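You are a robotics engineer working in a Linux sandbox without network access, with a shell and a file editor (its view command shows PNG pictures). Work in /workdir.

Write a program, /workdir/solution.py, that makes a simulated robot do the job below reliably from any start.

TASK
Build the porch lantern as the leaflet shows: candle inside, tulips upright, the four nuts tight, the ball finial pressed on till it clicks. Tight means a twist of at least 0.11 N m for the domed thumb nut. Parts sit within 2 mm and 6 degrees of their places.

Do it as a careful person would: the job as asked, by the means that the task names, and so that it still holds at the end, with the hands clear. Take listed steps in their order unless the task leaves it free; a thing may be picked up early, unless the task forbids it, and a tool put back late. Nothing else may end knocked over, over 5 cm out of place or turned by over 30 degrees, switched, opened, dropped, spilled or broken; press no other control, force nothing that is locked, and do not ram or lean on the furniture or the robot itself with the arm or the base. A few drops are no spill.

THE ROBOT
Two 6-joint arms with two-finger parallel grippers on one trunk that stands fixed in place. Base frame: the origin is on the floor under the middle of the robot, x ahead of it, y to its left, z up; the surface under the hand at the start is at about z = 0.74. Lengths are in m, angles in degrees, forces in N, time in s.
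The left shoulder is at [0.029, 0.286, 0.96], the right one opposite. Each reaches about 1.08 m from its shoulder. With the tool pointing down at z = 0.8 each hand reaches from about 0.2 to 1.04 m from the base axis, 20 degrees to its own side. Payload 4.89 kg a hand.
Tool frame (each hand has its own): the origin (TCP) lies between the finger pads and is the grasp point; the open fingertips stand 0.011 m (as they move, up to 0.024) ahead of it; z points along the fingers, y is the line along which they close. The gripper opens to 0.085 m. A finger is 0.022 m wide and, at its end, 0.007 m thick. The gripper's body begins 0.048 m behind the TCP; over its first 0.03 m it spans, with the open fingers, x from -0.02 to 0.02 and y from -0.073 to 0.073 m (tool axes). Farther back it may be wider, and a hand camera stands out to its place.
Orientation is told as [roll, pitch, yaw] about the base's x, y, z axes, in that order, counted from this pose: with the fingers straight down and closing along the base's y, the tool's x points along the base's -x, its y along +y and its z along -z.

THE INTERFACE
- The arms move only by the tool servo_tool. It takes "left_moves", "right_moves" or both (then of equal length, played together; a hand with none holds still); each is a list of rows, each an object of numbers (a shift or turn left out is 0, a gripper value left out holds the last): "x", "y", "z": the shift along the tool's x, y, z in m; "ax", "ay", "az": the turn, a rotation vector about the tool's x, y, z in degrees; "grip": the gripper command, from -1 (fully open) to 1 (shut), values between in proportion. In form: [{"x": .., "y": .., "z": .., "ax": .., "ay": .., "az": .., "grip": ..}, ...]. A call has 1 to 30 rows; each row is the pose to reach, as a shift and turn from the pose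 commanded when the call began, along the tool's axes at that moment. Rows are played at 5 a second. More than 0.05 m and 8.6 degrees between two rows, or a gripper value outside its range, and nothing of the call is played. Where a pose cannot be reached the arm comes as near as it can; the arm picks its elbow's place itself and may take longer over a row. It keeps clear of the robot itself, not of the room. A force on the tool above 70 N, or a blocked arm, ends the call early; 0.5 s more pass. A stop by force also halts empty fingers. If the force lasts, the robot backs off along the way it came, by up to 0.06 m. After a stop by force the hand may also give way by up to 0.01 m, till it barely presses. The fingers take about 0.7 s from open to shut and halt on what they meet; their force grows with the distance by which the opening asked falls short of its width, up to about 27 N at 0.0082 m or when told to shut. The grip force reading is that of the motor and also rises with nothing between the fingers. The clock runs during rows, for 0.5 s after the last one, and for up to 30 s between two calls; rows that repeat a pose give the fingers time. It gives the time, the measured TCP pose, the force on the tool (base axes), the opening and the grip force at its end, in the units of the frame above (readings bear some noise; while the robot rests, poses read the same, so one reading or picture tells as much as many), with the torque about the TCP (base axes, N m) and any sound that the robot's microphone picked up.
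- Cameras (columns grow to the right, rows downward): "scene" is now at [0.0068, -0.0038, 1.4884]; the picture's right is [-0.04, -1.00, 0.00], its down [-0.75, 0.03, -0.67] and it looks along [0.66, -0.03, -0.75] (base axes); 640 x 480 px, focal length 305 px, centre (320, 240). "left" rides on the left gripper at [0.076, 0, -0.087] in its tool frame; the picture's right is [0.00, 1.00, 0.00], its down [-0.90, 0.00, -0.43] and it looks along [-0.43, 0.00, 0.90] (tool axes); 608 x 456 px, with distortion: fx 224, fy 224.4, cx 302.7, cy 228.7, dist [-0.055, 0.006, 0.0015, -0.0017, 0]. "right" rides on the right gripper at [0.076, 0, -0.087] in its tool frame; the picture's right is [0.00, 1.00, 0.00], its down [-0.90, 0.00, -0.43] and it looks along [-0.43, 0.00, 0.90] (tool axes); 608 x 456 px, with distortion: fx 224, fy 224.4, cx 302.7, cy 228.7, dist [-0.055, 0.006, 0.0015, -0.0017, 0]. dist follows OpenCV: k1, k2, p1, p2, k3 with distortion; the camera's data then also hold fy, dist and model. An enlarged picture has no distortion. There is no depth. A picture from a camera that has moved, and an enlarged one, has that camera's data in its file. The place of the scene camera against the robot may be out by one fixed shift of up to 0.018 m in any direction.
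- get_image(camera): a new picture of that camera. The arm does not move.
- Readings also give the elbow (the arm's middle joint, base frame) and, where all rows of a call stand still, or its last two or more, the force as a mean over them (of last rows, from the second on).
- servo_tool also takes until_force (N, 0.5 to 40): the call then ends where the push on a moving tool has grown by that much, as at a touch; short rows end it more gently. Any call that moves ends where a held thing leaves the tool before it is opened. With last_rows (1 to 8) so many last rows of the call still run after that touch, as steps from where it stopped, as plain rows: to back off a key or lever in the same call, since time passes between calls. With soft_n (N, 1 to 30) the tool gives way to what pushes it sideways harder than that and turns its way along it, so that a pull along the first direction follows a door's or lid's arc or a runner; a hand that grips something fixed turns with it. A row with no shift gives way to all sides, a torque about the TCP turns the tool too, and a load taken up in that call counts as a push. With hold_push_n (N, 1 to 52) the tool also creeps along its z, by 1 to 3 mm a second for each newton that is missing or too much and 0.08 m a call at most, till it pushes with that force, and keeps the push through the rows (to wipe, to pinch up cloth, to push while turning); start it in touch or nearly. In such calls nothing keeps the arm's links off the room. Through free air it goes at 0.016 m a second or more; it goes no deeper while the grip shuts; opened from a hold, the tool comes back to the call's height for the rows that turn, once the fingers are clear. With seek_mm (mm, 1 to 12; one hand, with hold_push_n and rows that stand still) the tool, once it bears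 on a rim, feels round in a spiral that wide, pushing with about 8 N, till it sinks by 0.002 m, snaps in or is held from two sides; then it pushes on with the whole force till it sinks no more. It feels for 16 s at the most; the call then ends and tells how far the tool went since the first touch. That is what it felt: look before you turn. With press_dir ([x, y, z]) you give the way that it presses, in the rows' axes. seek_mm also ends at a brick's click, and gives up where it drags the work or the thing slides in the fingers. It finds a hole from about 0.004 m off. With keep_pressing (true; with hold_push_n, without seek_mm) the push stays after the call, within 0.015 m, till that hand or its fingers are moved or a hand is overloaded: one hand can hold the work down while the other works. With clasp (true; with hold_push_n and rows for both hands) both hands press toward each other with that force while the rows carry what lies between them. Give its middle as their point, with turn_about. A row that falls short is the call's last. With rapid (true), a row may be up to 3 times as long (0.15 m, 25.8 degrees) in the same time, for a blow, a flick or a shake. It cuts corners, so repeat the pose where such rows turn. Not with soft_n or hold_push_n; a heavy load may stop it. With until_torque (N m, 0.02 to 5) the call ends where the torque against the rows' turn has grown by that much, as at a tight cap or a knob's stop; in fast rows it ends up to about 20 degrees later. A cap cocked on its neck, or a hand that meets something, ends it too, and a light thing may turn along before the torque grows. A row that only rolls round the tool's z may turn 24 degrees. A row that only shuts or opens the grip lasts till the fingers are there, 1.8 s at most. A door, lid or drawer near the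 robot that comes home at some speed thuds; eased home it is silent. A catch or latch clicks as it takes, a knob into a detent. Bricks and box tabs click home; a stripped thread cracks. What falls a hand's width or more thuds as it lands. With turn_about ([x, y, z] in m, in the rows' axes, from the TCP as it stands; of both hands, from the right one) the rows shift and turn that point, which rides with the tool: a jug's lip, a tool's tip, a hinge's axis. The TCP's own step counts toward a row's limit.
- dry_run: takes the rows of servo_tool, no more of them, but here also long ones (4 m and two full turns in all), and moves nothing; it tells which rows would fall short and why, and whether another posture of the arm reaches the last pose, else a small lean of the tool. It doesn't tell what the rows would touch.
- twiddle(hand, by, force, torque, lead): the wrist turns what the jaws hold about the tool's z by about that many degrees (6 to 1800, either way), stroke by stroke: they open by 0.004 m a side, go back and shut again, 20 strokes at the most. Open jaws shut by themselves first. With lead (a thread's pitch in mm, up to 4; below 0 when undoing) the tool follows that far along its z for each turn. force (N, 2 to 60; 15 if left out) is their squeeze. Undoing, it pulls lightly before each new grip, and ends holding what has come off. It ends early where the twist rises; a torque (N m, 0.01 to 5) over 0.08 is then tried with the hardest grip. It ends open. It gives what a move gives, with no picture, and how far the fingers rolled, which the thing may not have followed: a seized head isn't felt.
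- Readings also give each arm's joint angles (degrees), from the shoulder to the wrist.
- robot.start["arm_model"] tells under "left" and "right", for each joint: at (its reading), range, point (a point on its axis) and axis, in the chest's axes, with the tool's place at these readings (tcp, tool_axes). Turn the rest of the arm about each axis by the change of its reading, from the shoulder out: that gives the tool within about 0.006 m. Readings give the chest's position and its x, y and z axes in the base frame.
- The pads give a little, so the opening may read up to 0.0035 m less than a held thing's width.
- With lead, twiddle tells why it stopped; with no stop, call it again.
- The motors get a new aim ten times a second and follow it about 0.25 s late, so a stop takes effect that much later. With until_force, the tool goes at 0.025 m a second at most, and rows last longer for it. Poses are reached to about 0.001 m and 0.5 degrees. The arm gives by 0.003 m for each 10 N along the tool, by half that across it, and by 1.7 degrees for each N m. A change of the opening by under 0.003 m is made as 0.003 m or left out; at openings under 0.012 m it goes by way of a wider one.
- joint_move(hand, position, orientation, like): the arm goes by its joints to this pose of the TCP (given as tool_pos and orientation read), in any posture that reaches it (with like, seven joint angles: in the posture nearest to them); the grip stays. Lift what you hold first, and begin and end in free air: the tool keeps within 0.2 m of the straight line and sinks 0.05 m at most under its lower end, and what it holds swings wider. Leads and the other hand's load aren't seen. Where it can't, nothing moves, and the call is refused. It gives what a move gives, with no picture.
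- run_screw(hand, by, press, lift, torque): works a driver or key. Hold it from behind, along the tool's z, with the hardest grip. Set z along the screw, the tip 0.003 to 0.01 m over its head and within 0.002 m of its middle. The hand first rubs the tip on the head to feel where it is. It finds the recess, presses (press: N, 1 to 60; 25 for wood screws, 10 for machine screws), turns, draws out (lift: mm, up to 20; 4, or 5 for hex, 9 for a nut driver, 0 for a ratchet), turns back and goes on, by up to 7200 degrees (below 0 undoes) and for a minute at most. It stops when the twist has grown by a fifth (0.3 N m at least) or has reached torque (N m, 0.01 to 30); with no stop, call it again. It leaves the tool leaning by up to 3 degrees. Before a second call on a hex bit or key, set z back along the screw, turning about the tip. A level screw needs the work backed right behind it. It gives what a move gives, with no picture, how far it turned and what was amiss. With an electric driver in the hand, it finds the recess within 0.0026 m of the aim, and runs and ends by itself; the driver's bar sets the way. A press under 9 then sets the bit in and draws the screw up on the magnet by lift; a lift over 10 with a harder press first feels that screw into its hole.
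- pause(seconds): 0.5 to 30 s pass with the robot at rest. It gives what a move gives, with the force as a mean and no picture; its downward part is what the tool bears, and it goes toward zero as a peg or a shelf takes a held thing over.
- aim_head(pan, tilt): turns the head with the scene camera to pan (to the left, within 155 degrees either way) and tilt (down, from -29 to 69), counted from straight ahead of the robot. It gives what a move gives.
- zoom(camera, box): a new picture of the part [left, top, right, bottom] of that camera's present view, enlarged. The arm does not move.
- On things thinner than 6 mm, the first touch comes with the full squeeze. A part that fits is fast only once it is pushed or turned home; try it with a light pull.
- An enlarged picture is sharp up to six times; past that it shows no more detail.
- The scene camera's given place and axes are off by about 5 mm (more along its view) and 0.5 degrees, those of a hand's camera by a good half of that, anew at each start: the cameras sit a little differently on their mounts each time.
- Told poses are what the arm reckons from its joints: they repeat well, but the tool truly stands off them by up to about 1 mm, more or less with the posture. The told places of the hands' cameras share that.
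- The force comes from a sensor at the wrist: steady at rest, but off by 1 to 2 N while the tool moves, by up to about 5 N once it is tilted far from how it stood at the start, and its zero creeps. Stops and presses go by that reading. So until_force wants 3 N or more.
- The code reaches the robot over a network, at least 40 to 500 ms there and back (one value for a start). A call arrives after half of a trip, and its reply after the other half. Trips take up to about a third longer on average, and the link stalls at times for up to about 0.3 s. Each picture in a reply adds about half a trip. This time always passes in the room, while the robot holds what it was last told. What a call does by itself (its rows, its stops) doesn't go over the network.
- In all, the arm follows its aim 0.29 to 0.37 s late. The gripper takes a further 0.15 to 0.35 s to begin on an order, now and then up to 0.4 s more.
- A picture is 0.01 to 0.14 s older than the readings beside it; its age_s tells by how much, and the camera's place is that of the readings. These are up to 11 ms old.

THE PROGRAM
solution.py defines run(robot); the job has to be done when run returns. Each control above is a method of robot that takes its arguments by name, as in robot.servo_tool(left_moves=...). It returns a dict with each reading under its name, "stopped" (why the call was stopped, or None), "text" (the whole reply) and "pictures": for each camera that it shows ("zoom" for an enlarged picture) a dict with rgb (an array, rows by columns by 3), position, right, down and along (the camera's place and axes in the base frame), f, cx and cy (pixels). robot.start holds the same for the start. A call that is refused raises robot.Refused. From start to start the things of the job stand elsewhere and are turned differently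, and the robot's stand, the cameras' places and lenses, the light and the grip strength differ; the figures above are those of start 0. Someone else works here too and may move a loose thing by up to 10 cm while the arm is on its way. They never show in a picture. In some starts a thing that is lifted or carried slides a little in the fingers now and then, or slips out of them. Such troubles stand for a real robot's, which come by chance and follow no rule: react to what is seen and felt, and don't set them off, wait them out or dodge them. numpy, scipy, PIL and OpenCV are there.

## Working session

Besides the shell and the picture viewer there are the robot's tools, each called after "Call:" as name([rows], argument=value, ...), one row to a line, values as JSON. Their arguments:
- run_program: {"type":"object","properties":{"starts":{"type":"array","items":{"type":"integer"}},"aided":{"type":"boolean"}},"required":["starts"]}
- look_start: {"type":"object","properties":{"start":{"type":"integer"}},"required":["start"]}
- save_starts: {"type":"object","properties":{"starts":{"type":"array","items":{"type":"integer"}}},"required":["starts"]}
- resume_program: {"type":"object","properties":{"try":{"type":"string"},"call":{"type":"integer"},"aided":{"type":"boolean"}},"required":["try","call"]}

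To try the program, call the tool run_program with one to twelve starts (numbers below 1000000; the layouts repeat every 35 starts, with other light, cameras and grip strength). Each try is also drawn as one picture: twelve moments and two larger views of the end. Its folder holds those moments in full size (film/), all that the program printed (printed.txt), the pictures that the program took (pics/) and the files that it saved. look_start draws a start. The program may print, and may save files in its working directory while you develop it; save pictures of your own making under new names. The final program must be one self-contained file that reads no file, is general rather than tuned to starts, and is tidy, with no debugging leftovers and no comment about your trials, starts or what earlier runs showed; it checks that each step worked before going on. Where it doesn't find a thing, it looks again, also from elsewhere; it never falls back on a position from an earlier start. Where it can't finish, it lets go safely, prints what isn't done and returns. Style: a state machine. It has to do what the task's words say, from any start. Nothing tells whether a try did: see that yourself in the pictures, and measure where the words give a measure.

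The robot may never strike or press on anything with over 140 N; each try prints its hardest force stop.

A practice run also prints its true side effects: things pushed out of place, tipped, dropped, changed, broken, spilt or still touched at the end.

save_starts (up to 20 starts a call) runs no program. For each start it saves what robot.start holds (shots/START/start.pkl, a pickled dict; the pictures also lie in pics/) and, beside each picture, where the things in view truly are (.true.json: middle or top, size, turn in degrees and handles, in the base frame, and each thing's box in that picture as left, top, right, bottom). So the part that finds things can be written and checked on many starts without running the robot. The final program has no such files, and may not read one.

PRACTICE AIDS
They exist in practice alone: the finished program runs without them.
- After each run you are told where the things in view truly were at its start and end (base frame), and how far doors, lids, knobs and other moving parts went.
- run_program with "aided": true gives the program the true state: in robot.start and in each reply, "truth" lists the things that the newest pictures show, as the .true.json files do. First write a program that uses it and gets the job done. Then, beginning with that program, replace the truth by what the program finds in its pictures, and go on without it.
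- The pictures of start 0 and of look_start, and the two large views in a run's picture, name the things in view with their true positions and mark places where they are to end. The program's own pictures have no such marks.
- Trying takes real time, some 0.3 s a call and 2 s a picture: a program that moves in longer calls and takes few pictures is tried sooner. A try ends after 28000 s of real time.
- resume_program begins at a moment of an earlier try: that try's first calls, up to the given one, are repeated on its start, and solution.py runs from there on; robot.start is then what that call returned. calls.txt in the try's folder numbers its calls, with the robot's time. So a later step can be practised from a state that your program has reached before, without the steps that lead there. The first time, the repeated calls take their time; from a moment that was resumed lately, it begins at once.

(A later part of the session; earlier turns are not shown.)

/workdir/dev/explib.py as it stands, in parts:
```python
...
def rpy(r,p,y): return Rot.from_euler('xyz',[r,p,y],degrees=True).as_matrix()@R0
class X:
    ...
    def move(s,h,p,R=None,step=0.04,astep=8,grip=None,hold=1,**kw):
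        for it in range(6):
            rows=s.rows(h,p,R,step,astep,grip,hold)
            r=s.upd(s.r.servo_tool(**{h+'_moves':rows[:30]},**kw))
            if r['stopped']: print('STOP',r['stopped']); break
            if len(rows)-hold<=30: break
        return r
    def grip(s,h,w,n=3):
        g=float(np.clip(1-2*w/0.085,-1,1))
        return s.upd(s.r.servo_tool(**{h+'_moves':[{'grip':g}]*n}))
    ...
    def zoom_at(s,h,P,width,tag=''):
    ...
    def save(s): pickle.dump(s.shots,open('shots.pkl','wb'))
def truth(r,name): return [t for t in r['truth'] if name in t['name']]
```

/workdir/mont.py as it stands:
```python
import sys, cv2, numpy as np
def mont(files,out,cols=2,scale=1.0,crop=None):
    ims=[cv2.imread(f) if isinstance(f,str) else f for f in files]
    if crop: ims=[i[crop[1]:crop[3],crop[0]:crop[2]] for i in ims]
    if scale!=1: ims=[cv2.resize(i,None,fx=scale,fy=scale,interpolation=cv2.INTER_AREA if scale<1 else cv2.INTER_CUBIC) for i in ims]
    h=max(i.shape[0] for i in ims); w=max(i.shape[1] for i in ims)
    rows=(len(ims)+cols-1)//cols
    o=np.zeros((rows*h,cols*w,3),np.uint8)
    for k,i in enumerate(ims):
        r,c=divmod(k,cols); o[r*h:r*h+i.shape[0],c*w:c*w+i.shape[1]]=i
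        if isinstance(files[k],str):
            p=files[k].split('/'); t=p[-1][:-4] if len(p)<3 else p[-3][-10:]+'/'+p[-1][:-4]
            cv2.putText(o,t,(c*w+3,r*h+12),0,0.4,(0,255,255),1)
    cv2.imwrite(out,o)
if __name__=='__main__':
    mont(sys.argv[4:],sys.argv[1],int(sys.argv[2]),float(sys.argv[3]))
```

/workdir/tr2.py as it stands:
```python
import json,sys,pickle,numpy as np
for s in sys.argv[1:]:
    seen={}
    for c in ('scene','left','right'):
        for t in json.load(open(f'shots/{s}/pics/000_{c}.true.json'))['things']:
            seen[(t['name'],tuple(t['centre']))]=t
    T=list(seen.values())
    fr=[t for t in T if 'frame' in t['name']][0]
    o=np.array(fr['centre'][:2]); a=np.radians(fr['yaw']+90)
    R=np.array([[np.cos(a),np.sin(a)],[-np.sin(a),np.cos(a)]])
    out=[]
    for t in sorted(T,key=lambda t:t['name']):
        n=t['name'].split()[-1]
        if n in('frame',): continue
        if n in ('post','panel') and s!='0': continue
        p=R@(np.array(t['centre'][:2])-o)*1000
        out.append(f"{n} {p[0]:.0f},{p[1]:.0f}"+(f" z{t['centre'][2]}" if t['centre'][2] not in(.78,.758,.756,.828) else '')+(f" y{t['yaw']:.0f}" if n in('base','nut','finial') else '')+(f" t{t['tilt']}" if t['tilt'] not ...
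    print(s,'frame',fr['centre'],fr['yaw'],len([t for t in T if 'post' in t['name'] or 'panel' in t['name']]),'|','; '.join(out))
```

View /workdir/tmp/a.png

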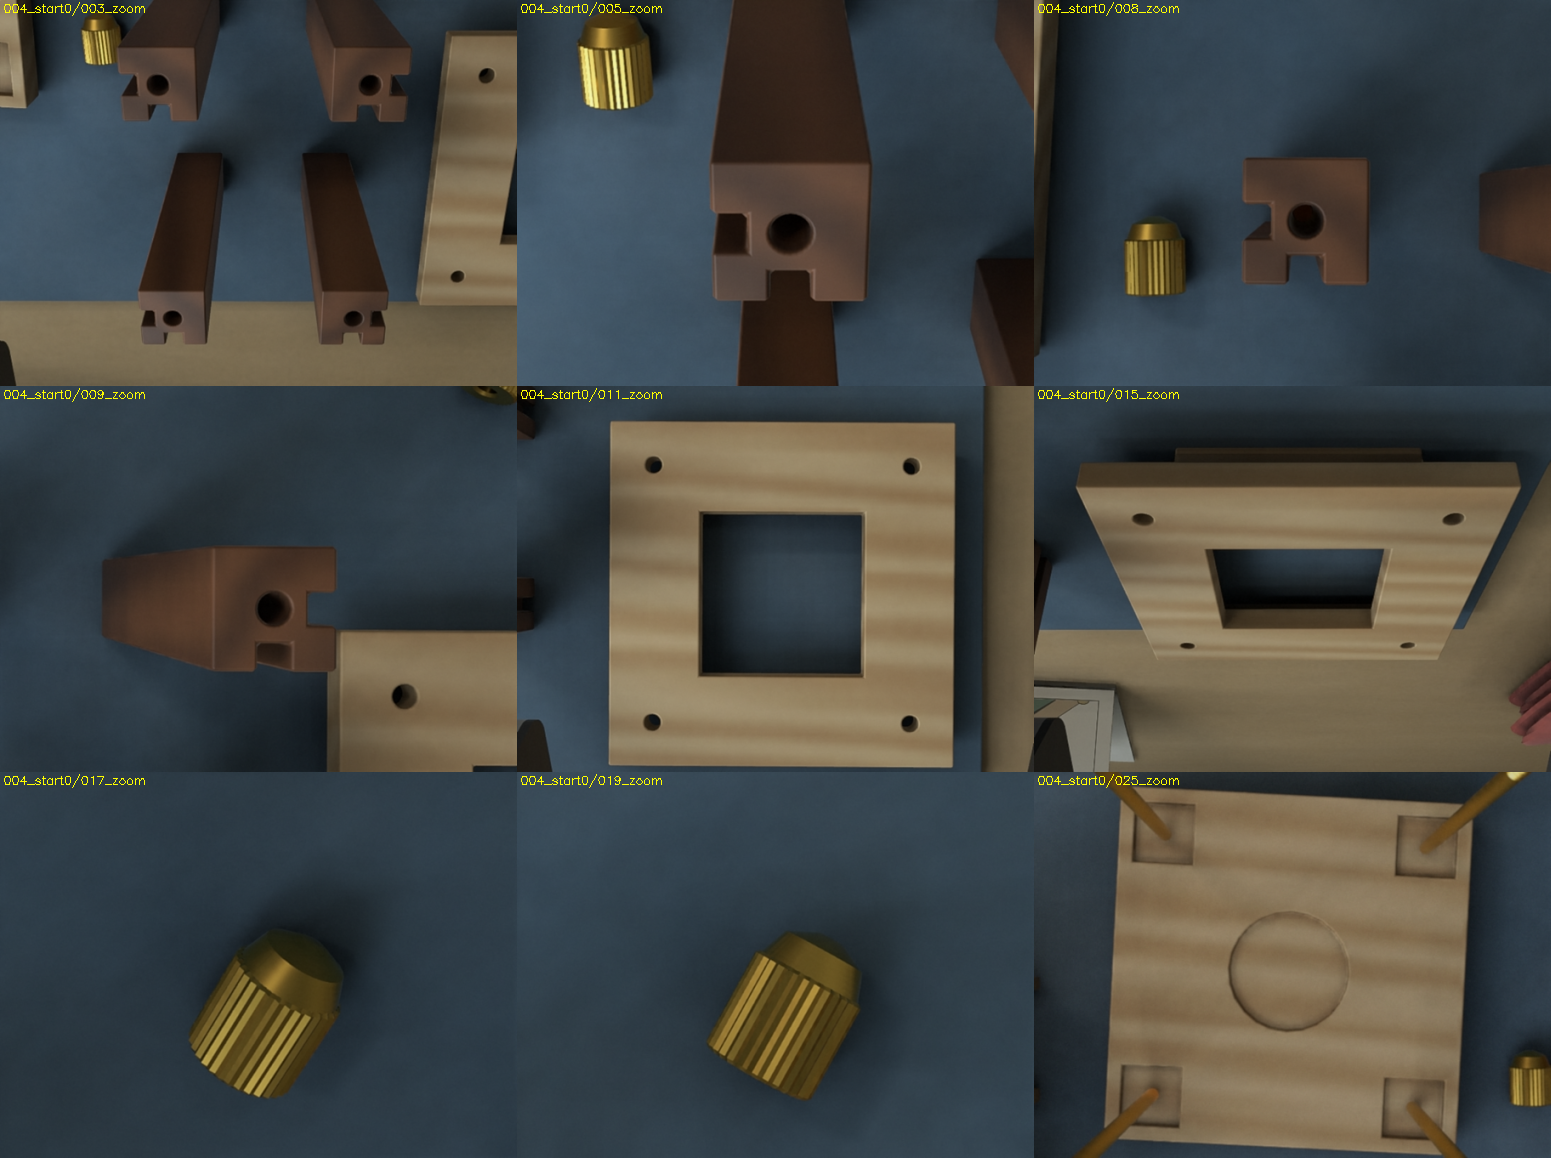

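View /workdir/tmp/b.png

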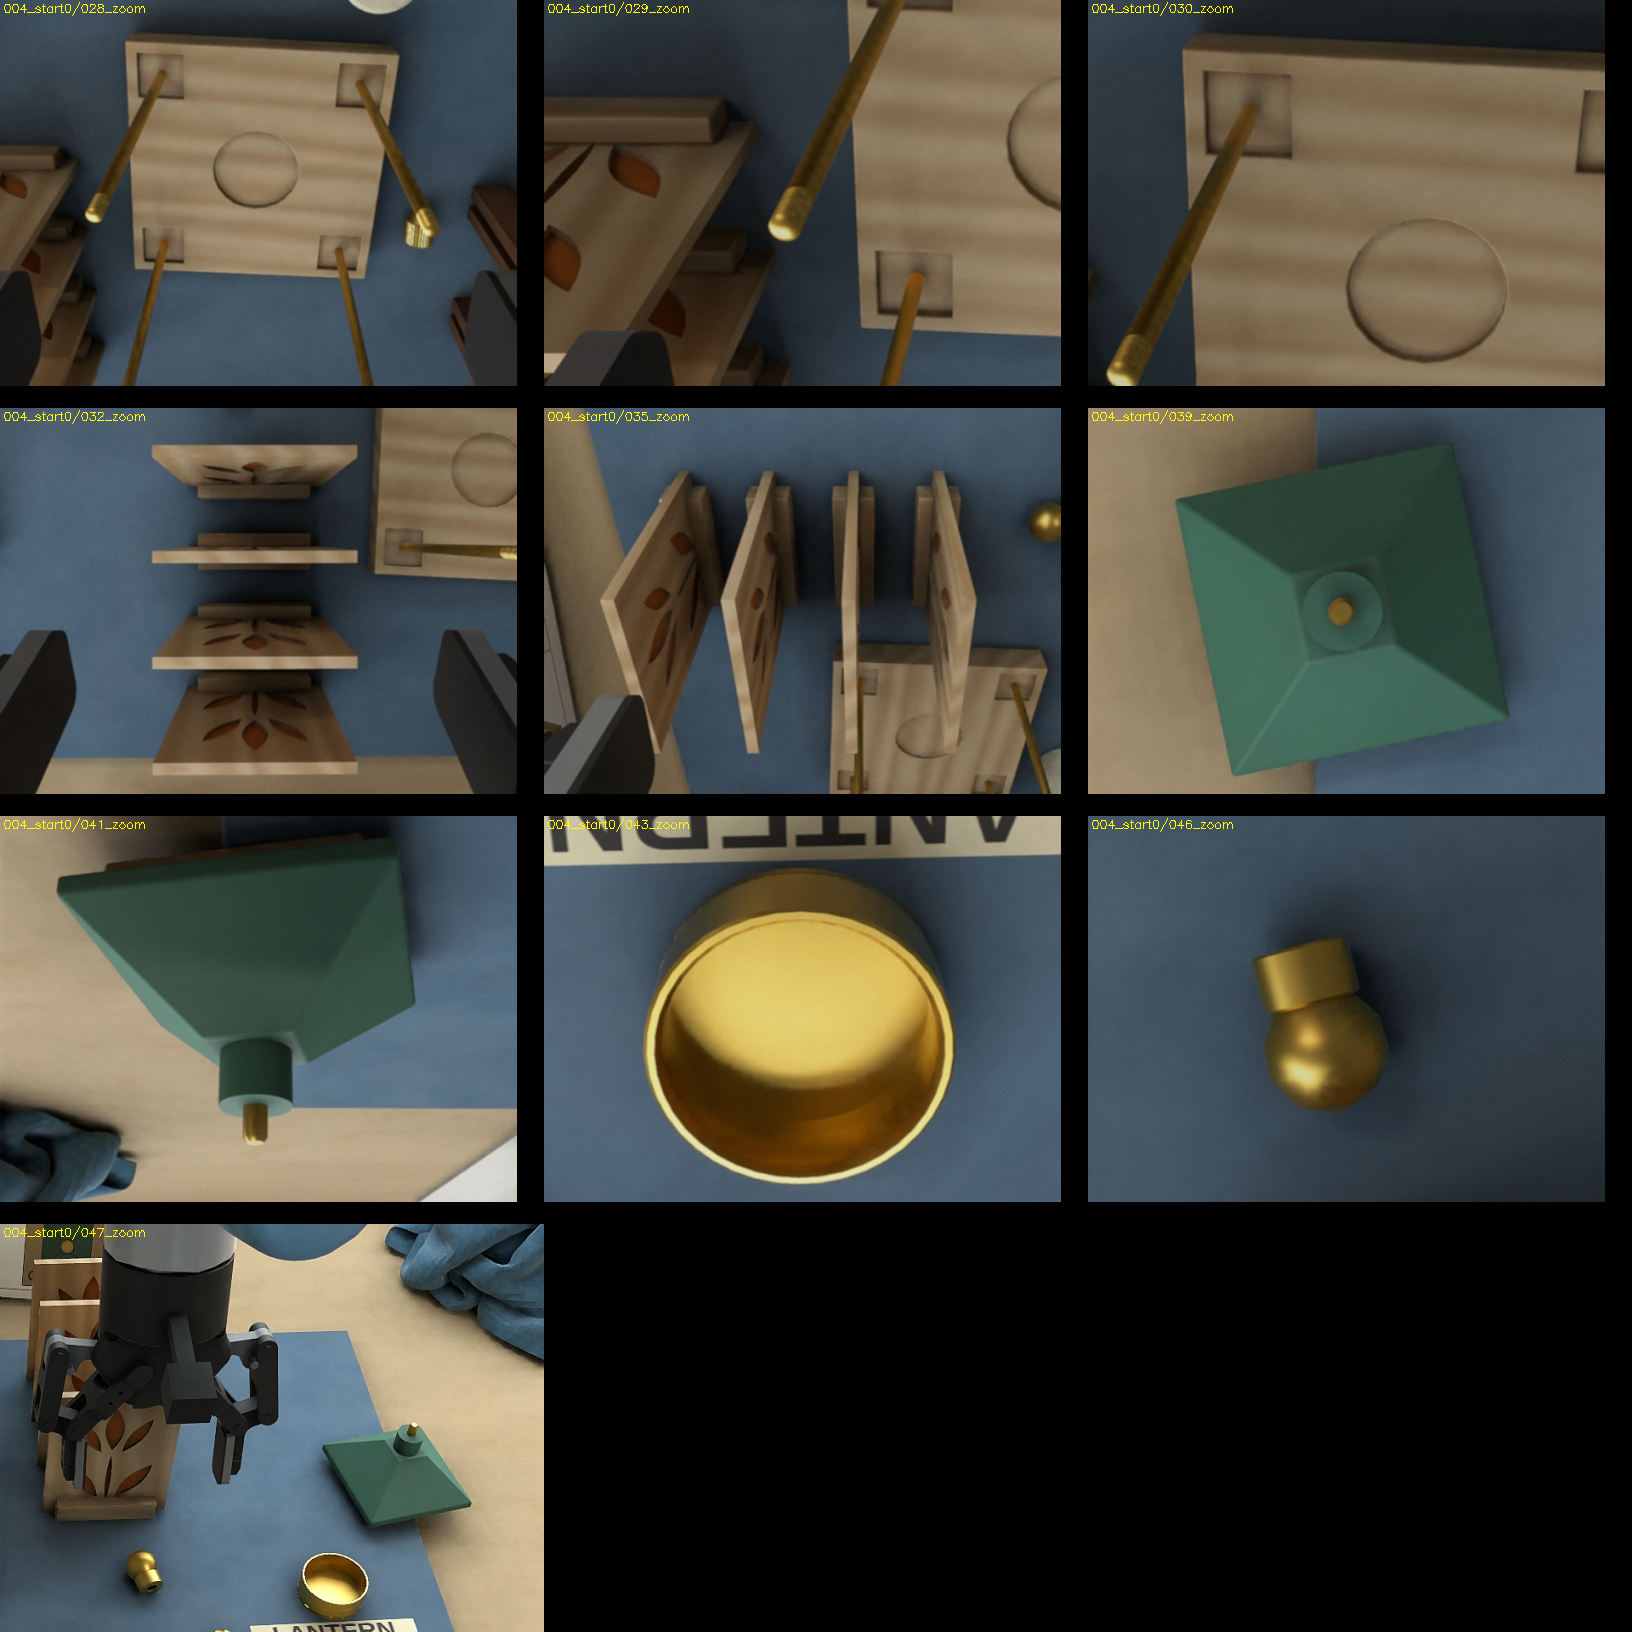

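```bash
cd /workdir; mkdir -p src
cat > dev/e2.py <<'E'
def run(robot):
    x=X(robot); t0=time.time()
    b=truth(robot.start,'base')[0]; P=np.array(b['centre'])*[1,1,0]+[0,0,0.80]
    for h,sg in (('left',1),('right',-1)):
        o='right' if h=='left' else 'left'
        x.move(o,[0.45,-sg*0.5,1.08],rpy(0,0,0))
        x.move(h,[x.pose(h)[0][0],x.pose(h)[0][1],1.08],rpy(0,0,0))
        for yaw in (0,-70*sg,-140*sg,-70*sg,0,70*sg,140*sg,70*sg):
            x.move(h,P+[0,0,0.20],rpy(0,0,yaw)); x.zoom_at(h,P,0.28,'yaw')
        for yaw,pitch,roll in ((0,30,0),(0,-25,0),(0,0,30),(0,0,-30)):
            R=rpy(0,0,yaw)@Rot.from_euler('yx',[pitch,roll],degrees=True).as_matrix()
            x.move(h,P+[0,0,0.25])
            x.move(h,P-0.22*R[:,2],R); x.zoom_at(h,P,0.28,'tilt')
        x.move(h,[0.45,sg*0.3,1.0],rpy(0,0,0))
        p,R=x.pose(h)
        for s in(-1,1): x.zoom_at(h,p+R@[0,s*0.045,0],0.05,'finger')
        if h=='left':
            x.move(h,[0.45,0.1,1.1],rpy(0,-45,0))
            p,R=x.pose(h); x.zoom_at('scene',p-0.08*R[:,2],0.35,'hand')
            x.grip(h,0.02); x.zoom_at('scene',p-0.08*R[:,2],0.35,'hand')
            x.move(h,[0.45,0.1,1.1],rpy(45,0,0)@Rot.from_euler('z',0,degrees=True).as_matrix())
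            x.move(h,[0.45,0.1,1.1],rpy(0,-45,0)@Rot.from_euler('z',90,degrees=True).as_matrix())
            p,R=x.pose(h); x.zoom_at('scene',p-0.08*R[:,2],0.35,'hand')
            x.move(h,[0.45,0.3,1.1],rpy(0,0,0),grip=-1)
    print('done',time.time()-t0, x.last['time'])
    x.save()
E
cat dev/explib.py dev/e2.py > solution.py
cat > src/a_geometry.py <<'E'
# ---------------------------------------------------------------- geometry (mm, degrees)

X, Y, Z = np.eye(3)


def turn(axis, angle):
    """Rotation matrix for a turn about a unit axis."""
    return Rotation.from_rotvec(np.asarray(axis, float) * angle, degrees=True).as_matrix()


def pose(place=(0, 0, 0), axes=None):
    out = np.eye(4)
    out[:3, 3] = place
    if axes is not None:
        out[:3, :3] = axes
    return out


def level(x, y, z, yaw=0.0):
    return pose((x, y, z), turn(Z, yaw))


def inverse(T):
    return pose(-T[:3, :3].T @ T[:3, 3], T[:3, :3].T)


def apply(T, points):
    return np.asarray(points, float) @ T[:3, :3].T + T[:3, 3]


def shifted(T, shift):
    return pose(T[:3, 3] + shift, T[:3, :3])


def unit(v):
    v = np.asarray(v, float)
    return v / np.maximum(np.linalg.norm(v, axis=-1, keepdims=True), 1e-12)


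def norm(v):
    return float(np.linalg.norm(v))


def rotvec(R):
    return Rotation.from_matrix(R).as_rotvec(degrees=True)


def angle_between(a, b):
    return float(np.degrees(np.arccos(np.clip(unit(a) @ unit(b), -1, 1))))


def yaw_of(T):
    return float(np.degrees(np.arctan2(T[1, 0], T[0, 0])))


def wrap(angle, period=360.0):
    return (angle + period / 2) % period - period / 2


def swing(a, b):
    """The smallest rotation that takes direction a to direction b."""
    axis = np.cross(a, b)
    if norm(axis) < 1e-9:
        axis = np.cross(a, X if abs(unit(a)[0]) < 0.9 else Y)
    return turn(unit(axis), angle_between(a, b))


def blend(A, B, share):
    step = rotvec(B[:3, :3] @ A[:3, :3].T)
    return pose(A[:3, 3] + share * (B[:3, 3] - A[:3, 3]), turn(step, share) @ A[:3, :3])


def gap(A, B):
    """Distance and angle between two poses."""
    return norm(A[:3, 3] - B[:3, 3]), norm(rotvec(A[:3, :3].T @ B[:3, :3]))


def rectangle(hx, hy, z, centre=(0, 0)):
    return np.array([(centre[0] + sx * hx, centre[1] + sy * hy, z)
                     for sx, sy in ((1, 1), (-1, 1), (-1, -1), (1, -1))], float)


def circle(r, z, centre=(0, 0), count=16):
    a = np.arange(count) * 2 * np.pi / count
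    return np.c_[centre[0] + r * np.cos(a), centre[1] + r * np.sin(a), np.full(count, float(z))]


class Solid:
    """A convex body."""

    def __init__(self, corners):
        self.corners = np.asarray(corners, float)
        planes = ConvexHull(self.corners).equations
        self.planes = planes[np.unique(planes.round(5), axis=0, return_index=True)[1]]

    def distance(self, points):
        """Distance of points from the body: exact over its faces, too small near its edges."""
        return (points @ self.planes[:, :3].T + self.planes[:, 3]).max(axis=-1)

    def hides(self, points, eye, grow):
        """Which points the body, grown by a margin, hides from the eye."""
        start = points @ self.planes[:, :3].T + self.planes[:, 3] - grow
        slope = (eye - points) @ self.planes[:, :3].T
        slope[np.abs(slope) < 1e-9] = 1e-9
        cross = -start / slope
        enter = np.where(slope < 0, cross, 0).max(axis=1)
        leave = np.where(slope > 0, cross, 1).min(axis=1)
        return np.maximum(enter, 0) < np.minimum(leave, 1)


def box(xs, ys, zs):
    return Solid([(x, y, z) for x in xs for y in ys for z in zs])
E
```

```text
(no output)
```

Call:
run_program(starts=[0,2,5], aided=true)

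```text
start 0: the program ran to its end; ended at 103 s after 74 calls; force stops 0; side effects: none; picture: runs/005_start0/film.png
truly, at the start (base frame, m): lantern base middle [0.615, -0.006, 0.828], turned 87.0 degrees; candle holder middle [0.538, -0.294, 0.758], turned 125.0 degrees; battery candle middle [0.508, 0.048, 0.78], turned -19.0 degrees; grooved corner post middle [0.645, 0.13, 0.809], turned -90.0 degrees; tulip panel middle [0.62, -0.15, 0.807], turned -90.0 degrees; grooved corner post middle [0.725, 0.13, 0.809], turned -90.0 degrees; tulip panel middle [0.665, -0.15, 0.807], turned -90.0 degrees; grooved corner post middle [0.645, 0.19, 0.809], turned 0.0 degrees; tulip panel middle [0.71, -0.15, 0.807], turned -90.0 degrees; grooved corner post middle [0.725, 0.19, 0.809], turned 0.0 degrees; tulip panel middle [0.755, -0.15, 0.807], turned -90.0 degrees; lantern top frame middle [0.72, 0.305, 0.766], turned -90.0 degrees; lantern roof middle [0.634, -0.362, 0.78], turned 102.0 degrees; domed thumb nut middle [0.496, -0.214, 0.756], turned -44.0 degrees; domed thumb nut middle [0.657, 0.09, 0.756], turned -88.0 degrees; domed thumb nut middle [0.578, 0.288, 0.756], turned 61.0 degrees
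truly, at the end (base frame, m): lantern base middle [0.615, -0.006, 0.828], turned 87.0 degrees; candle holder middle [0.538, -0.294, 0.758], turned 125.0 degrees; battery candle middle [0.508, 0.048, 0.78], turned -19.0 degrees; grooved corner post middle [0.645, 0.13, 0.809], turned -90.0 degrees; tulip panel middle [0.62, -0.15, 0.807], turned -90.0 degrees; grooved corner post middle [0.725, 0.13, 0.809], turned -90.0 degrees; tulip panel middle [0.665, -0.15, 0.807], turned -90.0 degrees; grooved corner post middle [0.645, 0.19, 0.809], turned 0.0 degrees; tulip panel middle [0.71, -0.15, 0.807], turned -90.0 degrees; grooved corner post middle [0.725, 0.19, 0.809], turned 0.0 degrees; tulip panel middle [0.755, -0.15, 0.807], turned -90.0 degrees; lantern top frame middle [0.72, 0.305, 0.766], turned -90.0 degrees; lantern roof middle [0.634, -0.362, 0.78], turned 102.0 degrees; domed thumb nut middle [0.496, -0.214, 0.756], turned -44.0 degrees; domed thumb nut middle [0.657, 0.09, 0.756], turned -88.0 degrees; domed thumb nut middle [0.578, 0.288, 0.756], turned 61.0 degrees
done 77.93453431129456 103.1

start 2: the program ran to its end; ended at 116 s after 74 calls; force stops 0; side effects: none; picture: runs/005_start2/film.png
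truly, at the start (base frame, m): lantern base middle [0.388, -0.053, 0.828], turned -19.0 degrees; candle holder middle [0.399, -0.377, 0.758], turned 57.0 degrees; battery candle middle [0.289, -0.242, 0.78], turned 161.0 degrees; grooved corner post middle [0.444, 0.078, 0.809], turned -90.0 degrees; tulip panel middle [0.417, -0.202, 0.807], turned -90.0 degrees; grooved corner post middle [0.524, 0.077, 0.809], turned -90.0 degrees; tulip panel middle [0.462, -0.202, 0.807], turned -90.0 degrees; grooved corner post middle [0.444, 0.138, 0.809], turned 0.0 degrees; tulip panel middle [0.507, -0.202, 0.807], turned -90.0 degrees; grooved corner post middle [0.524, 0.137, 0.809], turned 0.0 degrees; tulip panel middle [0.552, -0.203, 0.807], turned -90.0 degrees; lantern top frame middle [0.52, 0.252, 0.766], turned -90.0 degrees; lantern roof middle [0.581, -0.361, 0.78], turned -13.0 degrees; domed thumb nut middle [0.296, 0.272, 0.756], turned 41.0 degrees; domed thumb nut middle [0.389, 0.071, 0.756], turned -14.0 degrees; domed thumb nut middle [0.613, 0.214, 0.748], turned 153.0 degrees
truly, at the end (base frame, m): lantern base middle [0.388, -0.053, 0.828], turned -19.0 degrees; candle holder middle [0.399, -0.377, 0.758], turned 57.0 degrees; battery candle middle [0.289, -0.242, 0.78], turned 161.0 degrees; grooved corner post middle [0.444, 0.078, 0.809], turned -90.0 degrees; tulip panel middle [0.417, -0.202, 0.807], turned -90.0 degrees; grooved corner post middle [0.524, 0.077, 0.809], turned -90.0 degrees; tulip panel middle [0.462, -0.202, 0.807], turned -90.0 degrees; grooved corner post middle [0.444, 0.138, 0.809], turned 0.0 degrees; tulip panel middle [0.507, -0.202, 0.807], turned -90.0 degrees; grooved corner post middle [0.524, 0.137,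 0.809], turned 0.0 degrees; tulip panel middle [0.552, -0.203, 0.807], turned -90.0 degrees; lantern top frame middle [0.52, 0.252, 0.766], turned -90.0 degrees; lantern roof middle [0.581, -0.361, 0.78], turned -13.0 degrees; domed thumb nut middle [0.296, 0.272, 0.756], turned 41.0 degrees; domed thumb nut middle [0.389, 0.071, 0.756], turned -14.0 degrees; domed thumb nut middle [0.613, 0.214, 0.748], turned 153.0 degrees
done 84.17418384552002 115.6

start 5: the program ran to its end; ended at 105 s after 74 calls; force stops 0; side effects: none; picture: runs/005_start5/film.png
truly, at the start (base frame, m): lantern base middle [0.775, 0.046, 0.828], turned -76.0 degrees; candle holder middle [0.716, -0.329, 0.758], turned -20.0 degrees; battery candle middle [0.54, -0.221, 0.78], turned -30.0 degrees; grooved corner post middle [0.698, 0.17, 0.809], turned -91.0 degrees; tulip panel middle [0.67, -0.11, 0.807], turned -91.0 degrees; grooved corner post middle [0.778, 0.169, 0.809], turned -91.0 degrees; tulip panel middle [0.715, -0.111, 0.807], turned -91.0 degrees; grooved corner post middle [0.699, 0.23, 0.809], turned -1.0 degrees; tulip panel middle [0.76, -0.111, 0.807], turned -91.0 degrees; grooved corner post middle [0.779, 0.229, 0.809], turned -1.0 degrees; tulip panel middle [0.805, -0.112, 0.807], turned -91.0 degrees; lantern top frame middle [0.776, 0.344, 0.766], turned -91.0 degrees; lantern roof middle [0.783, -0.247, 0.78], turned -91.0 degrees; domed thumb nut middle [0.576, 0.318, 0.756], turned -45.0 degrees; domed thumb nut middle [0.64, 0.144, 0.756], turned -51.0 degrees; domed thumb nut middle [0.683, 0.353, 0.756], turned 129.0 degrees
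truly, at the end (base frame, m): lantern base middle [0.775, 0.046, 0.828], turned -76.0 degrees; candle holder middle [0.716, -0.329, 0.758], turned -20.0 degrees; battery candle middle [0.54, -0.221, 0.78], turned -30.0 degrees; grooved corner post middle [0.698, 0.17, 0.809], turned -91.0 degrees; tulip panel middle [0.67, -0.11, 0.807], turned -91.0 degrees; grooved corner post middle [0.778, 0.169, 0.809], turned -91.0 degrees; tulip panel middle [0.715, -0.111, 0.807], turned -91.0 degrees; grooved corner post middle [0.699, 0.23, 0.809], turned -1.0 degrees; tulip panel middle [0.76, -0.111, 0.807], turned -91.0 degrees; grooved corner post middle [0.779, 0.229, 0.809], turned -1.0 degrees; tulip panel middle [0.805, -0.112, 0.807], turned -91.0 degrees; lantern top frame middle [0.776, 0.344, 0.766], turned -91.0 degrees; lantern roof middle [0.783, -0.247, 0.78], turned -91.0 degrees; domed thumb nut middle [0.576, 0.318, 0.756], turned -45.0 degrees; domed thumb nut middle [0.64, 0.144, 0.756], turned -51.0 degrees; domed thumb nut middle [0.683, 0.353, 0.756], turned 129.0 degrees
done 77.76126718521118 104.4
```

```bash
cd /workdir; python3 - <<'E'
import pickle,cv2
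from mont import mont
S=pickle.load(open('runs/005_start0/shots.pkl','rb'))
ims=[s['pic']['rgb'][:,:,::-1] for s in S if s['tag'] in('hand','finger')][:5]+[S[2]['pic']['rgb'][:,:,::-1]]
mont(ims,'tmp/a.png',3,0.8)
E
```

```text
(no output)
```

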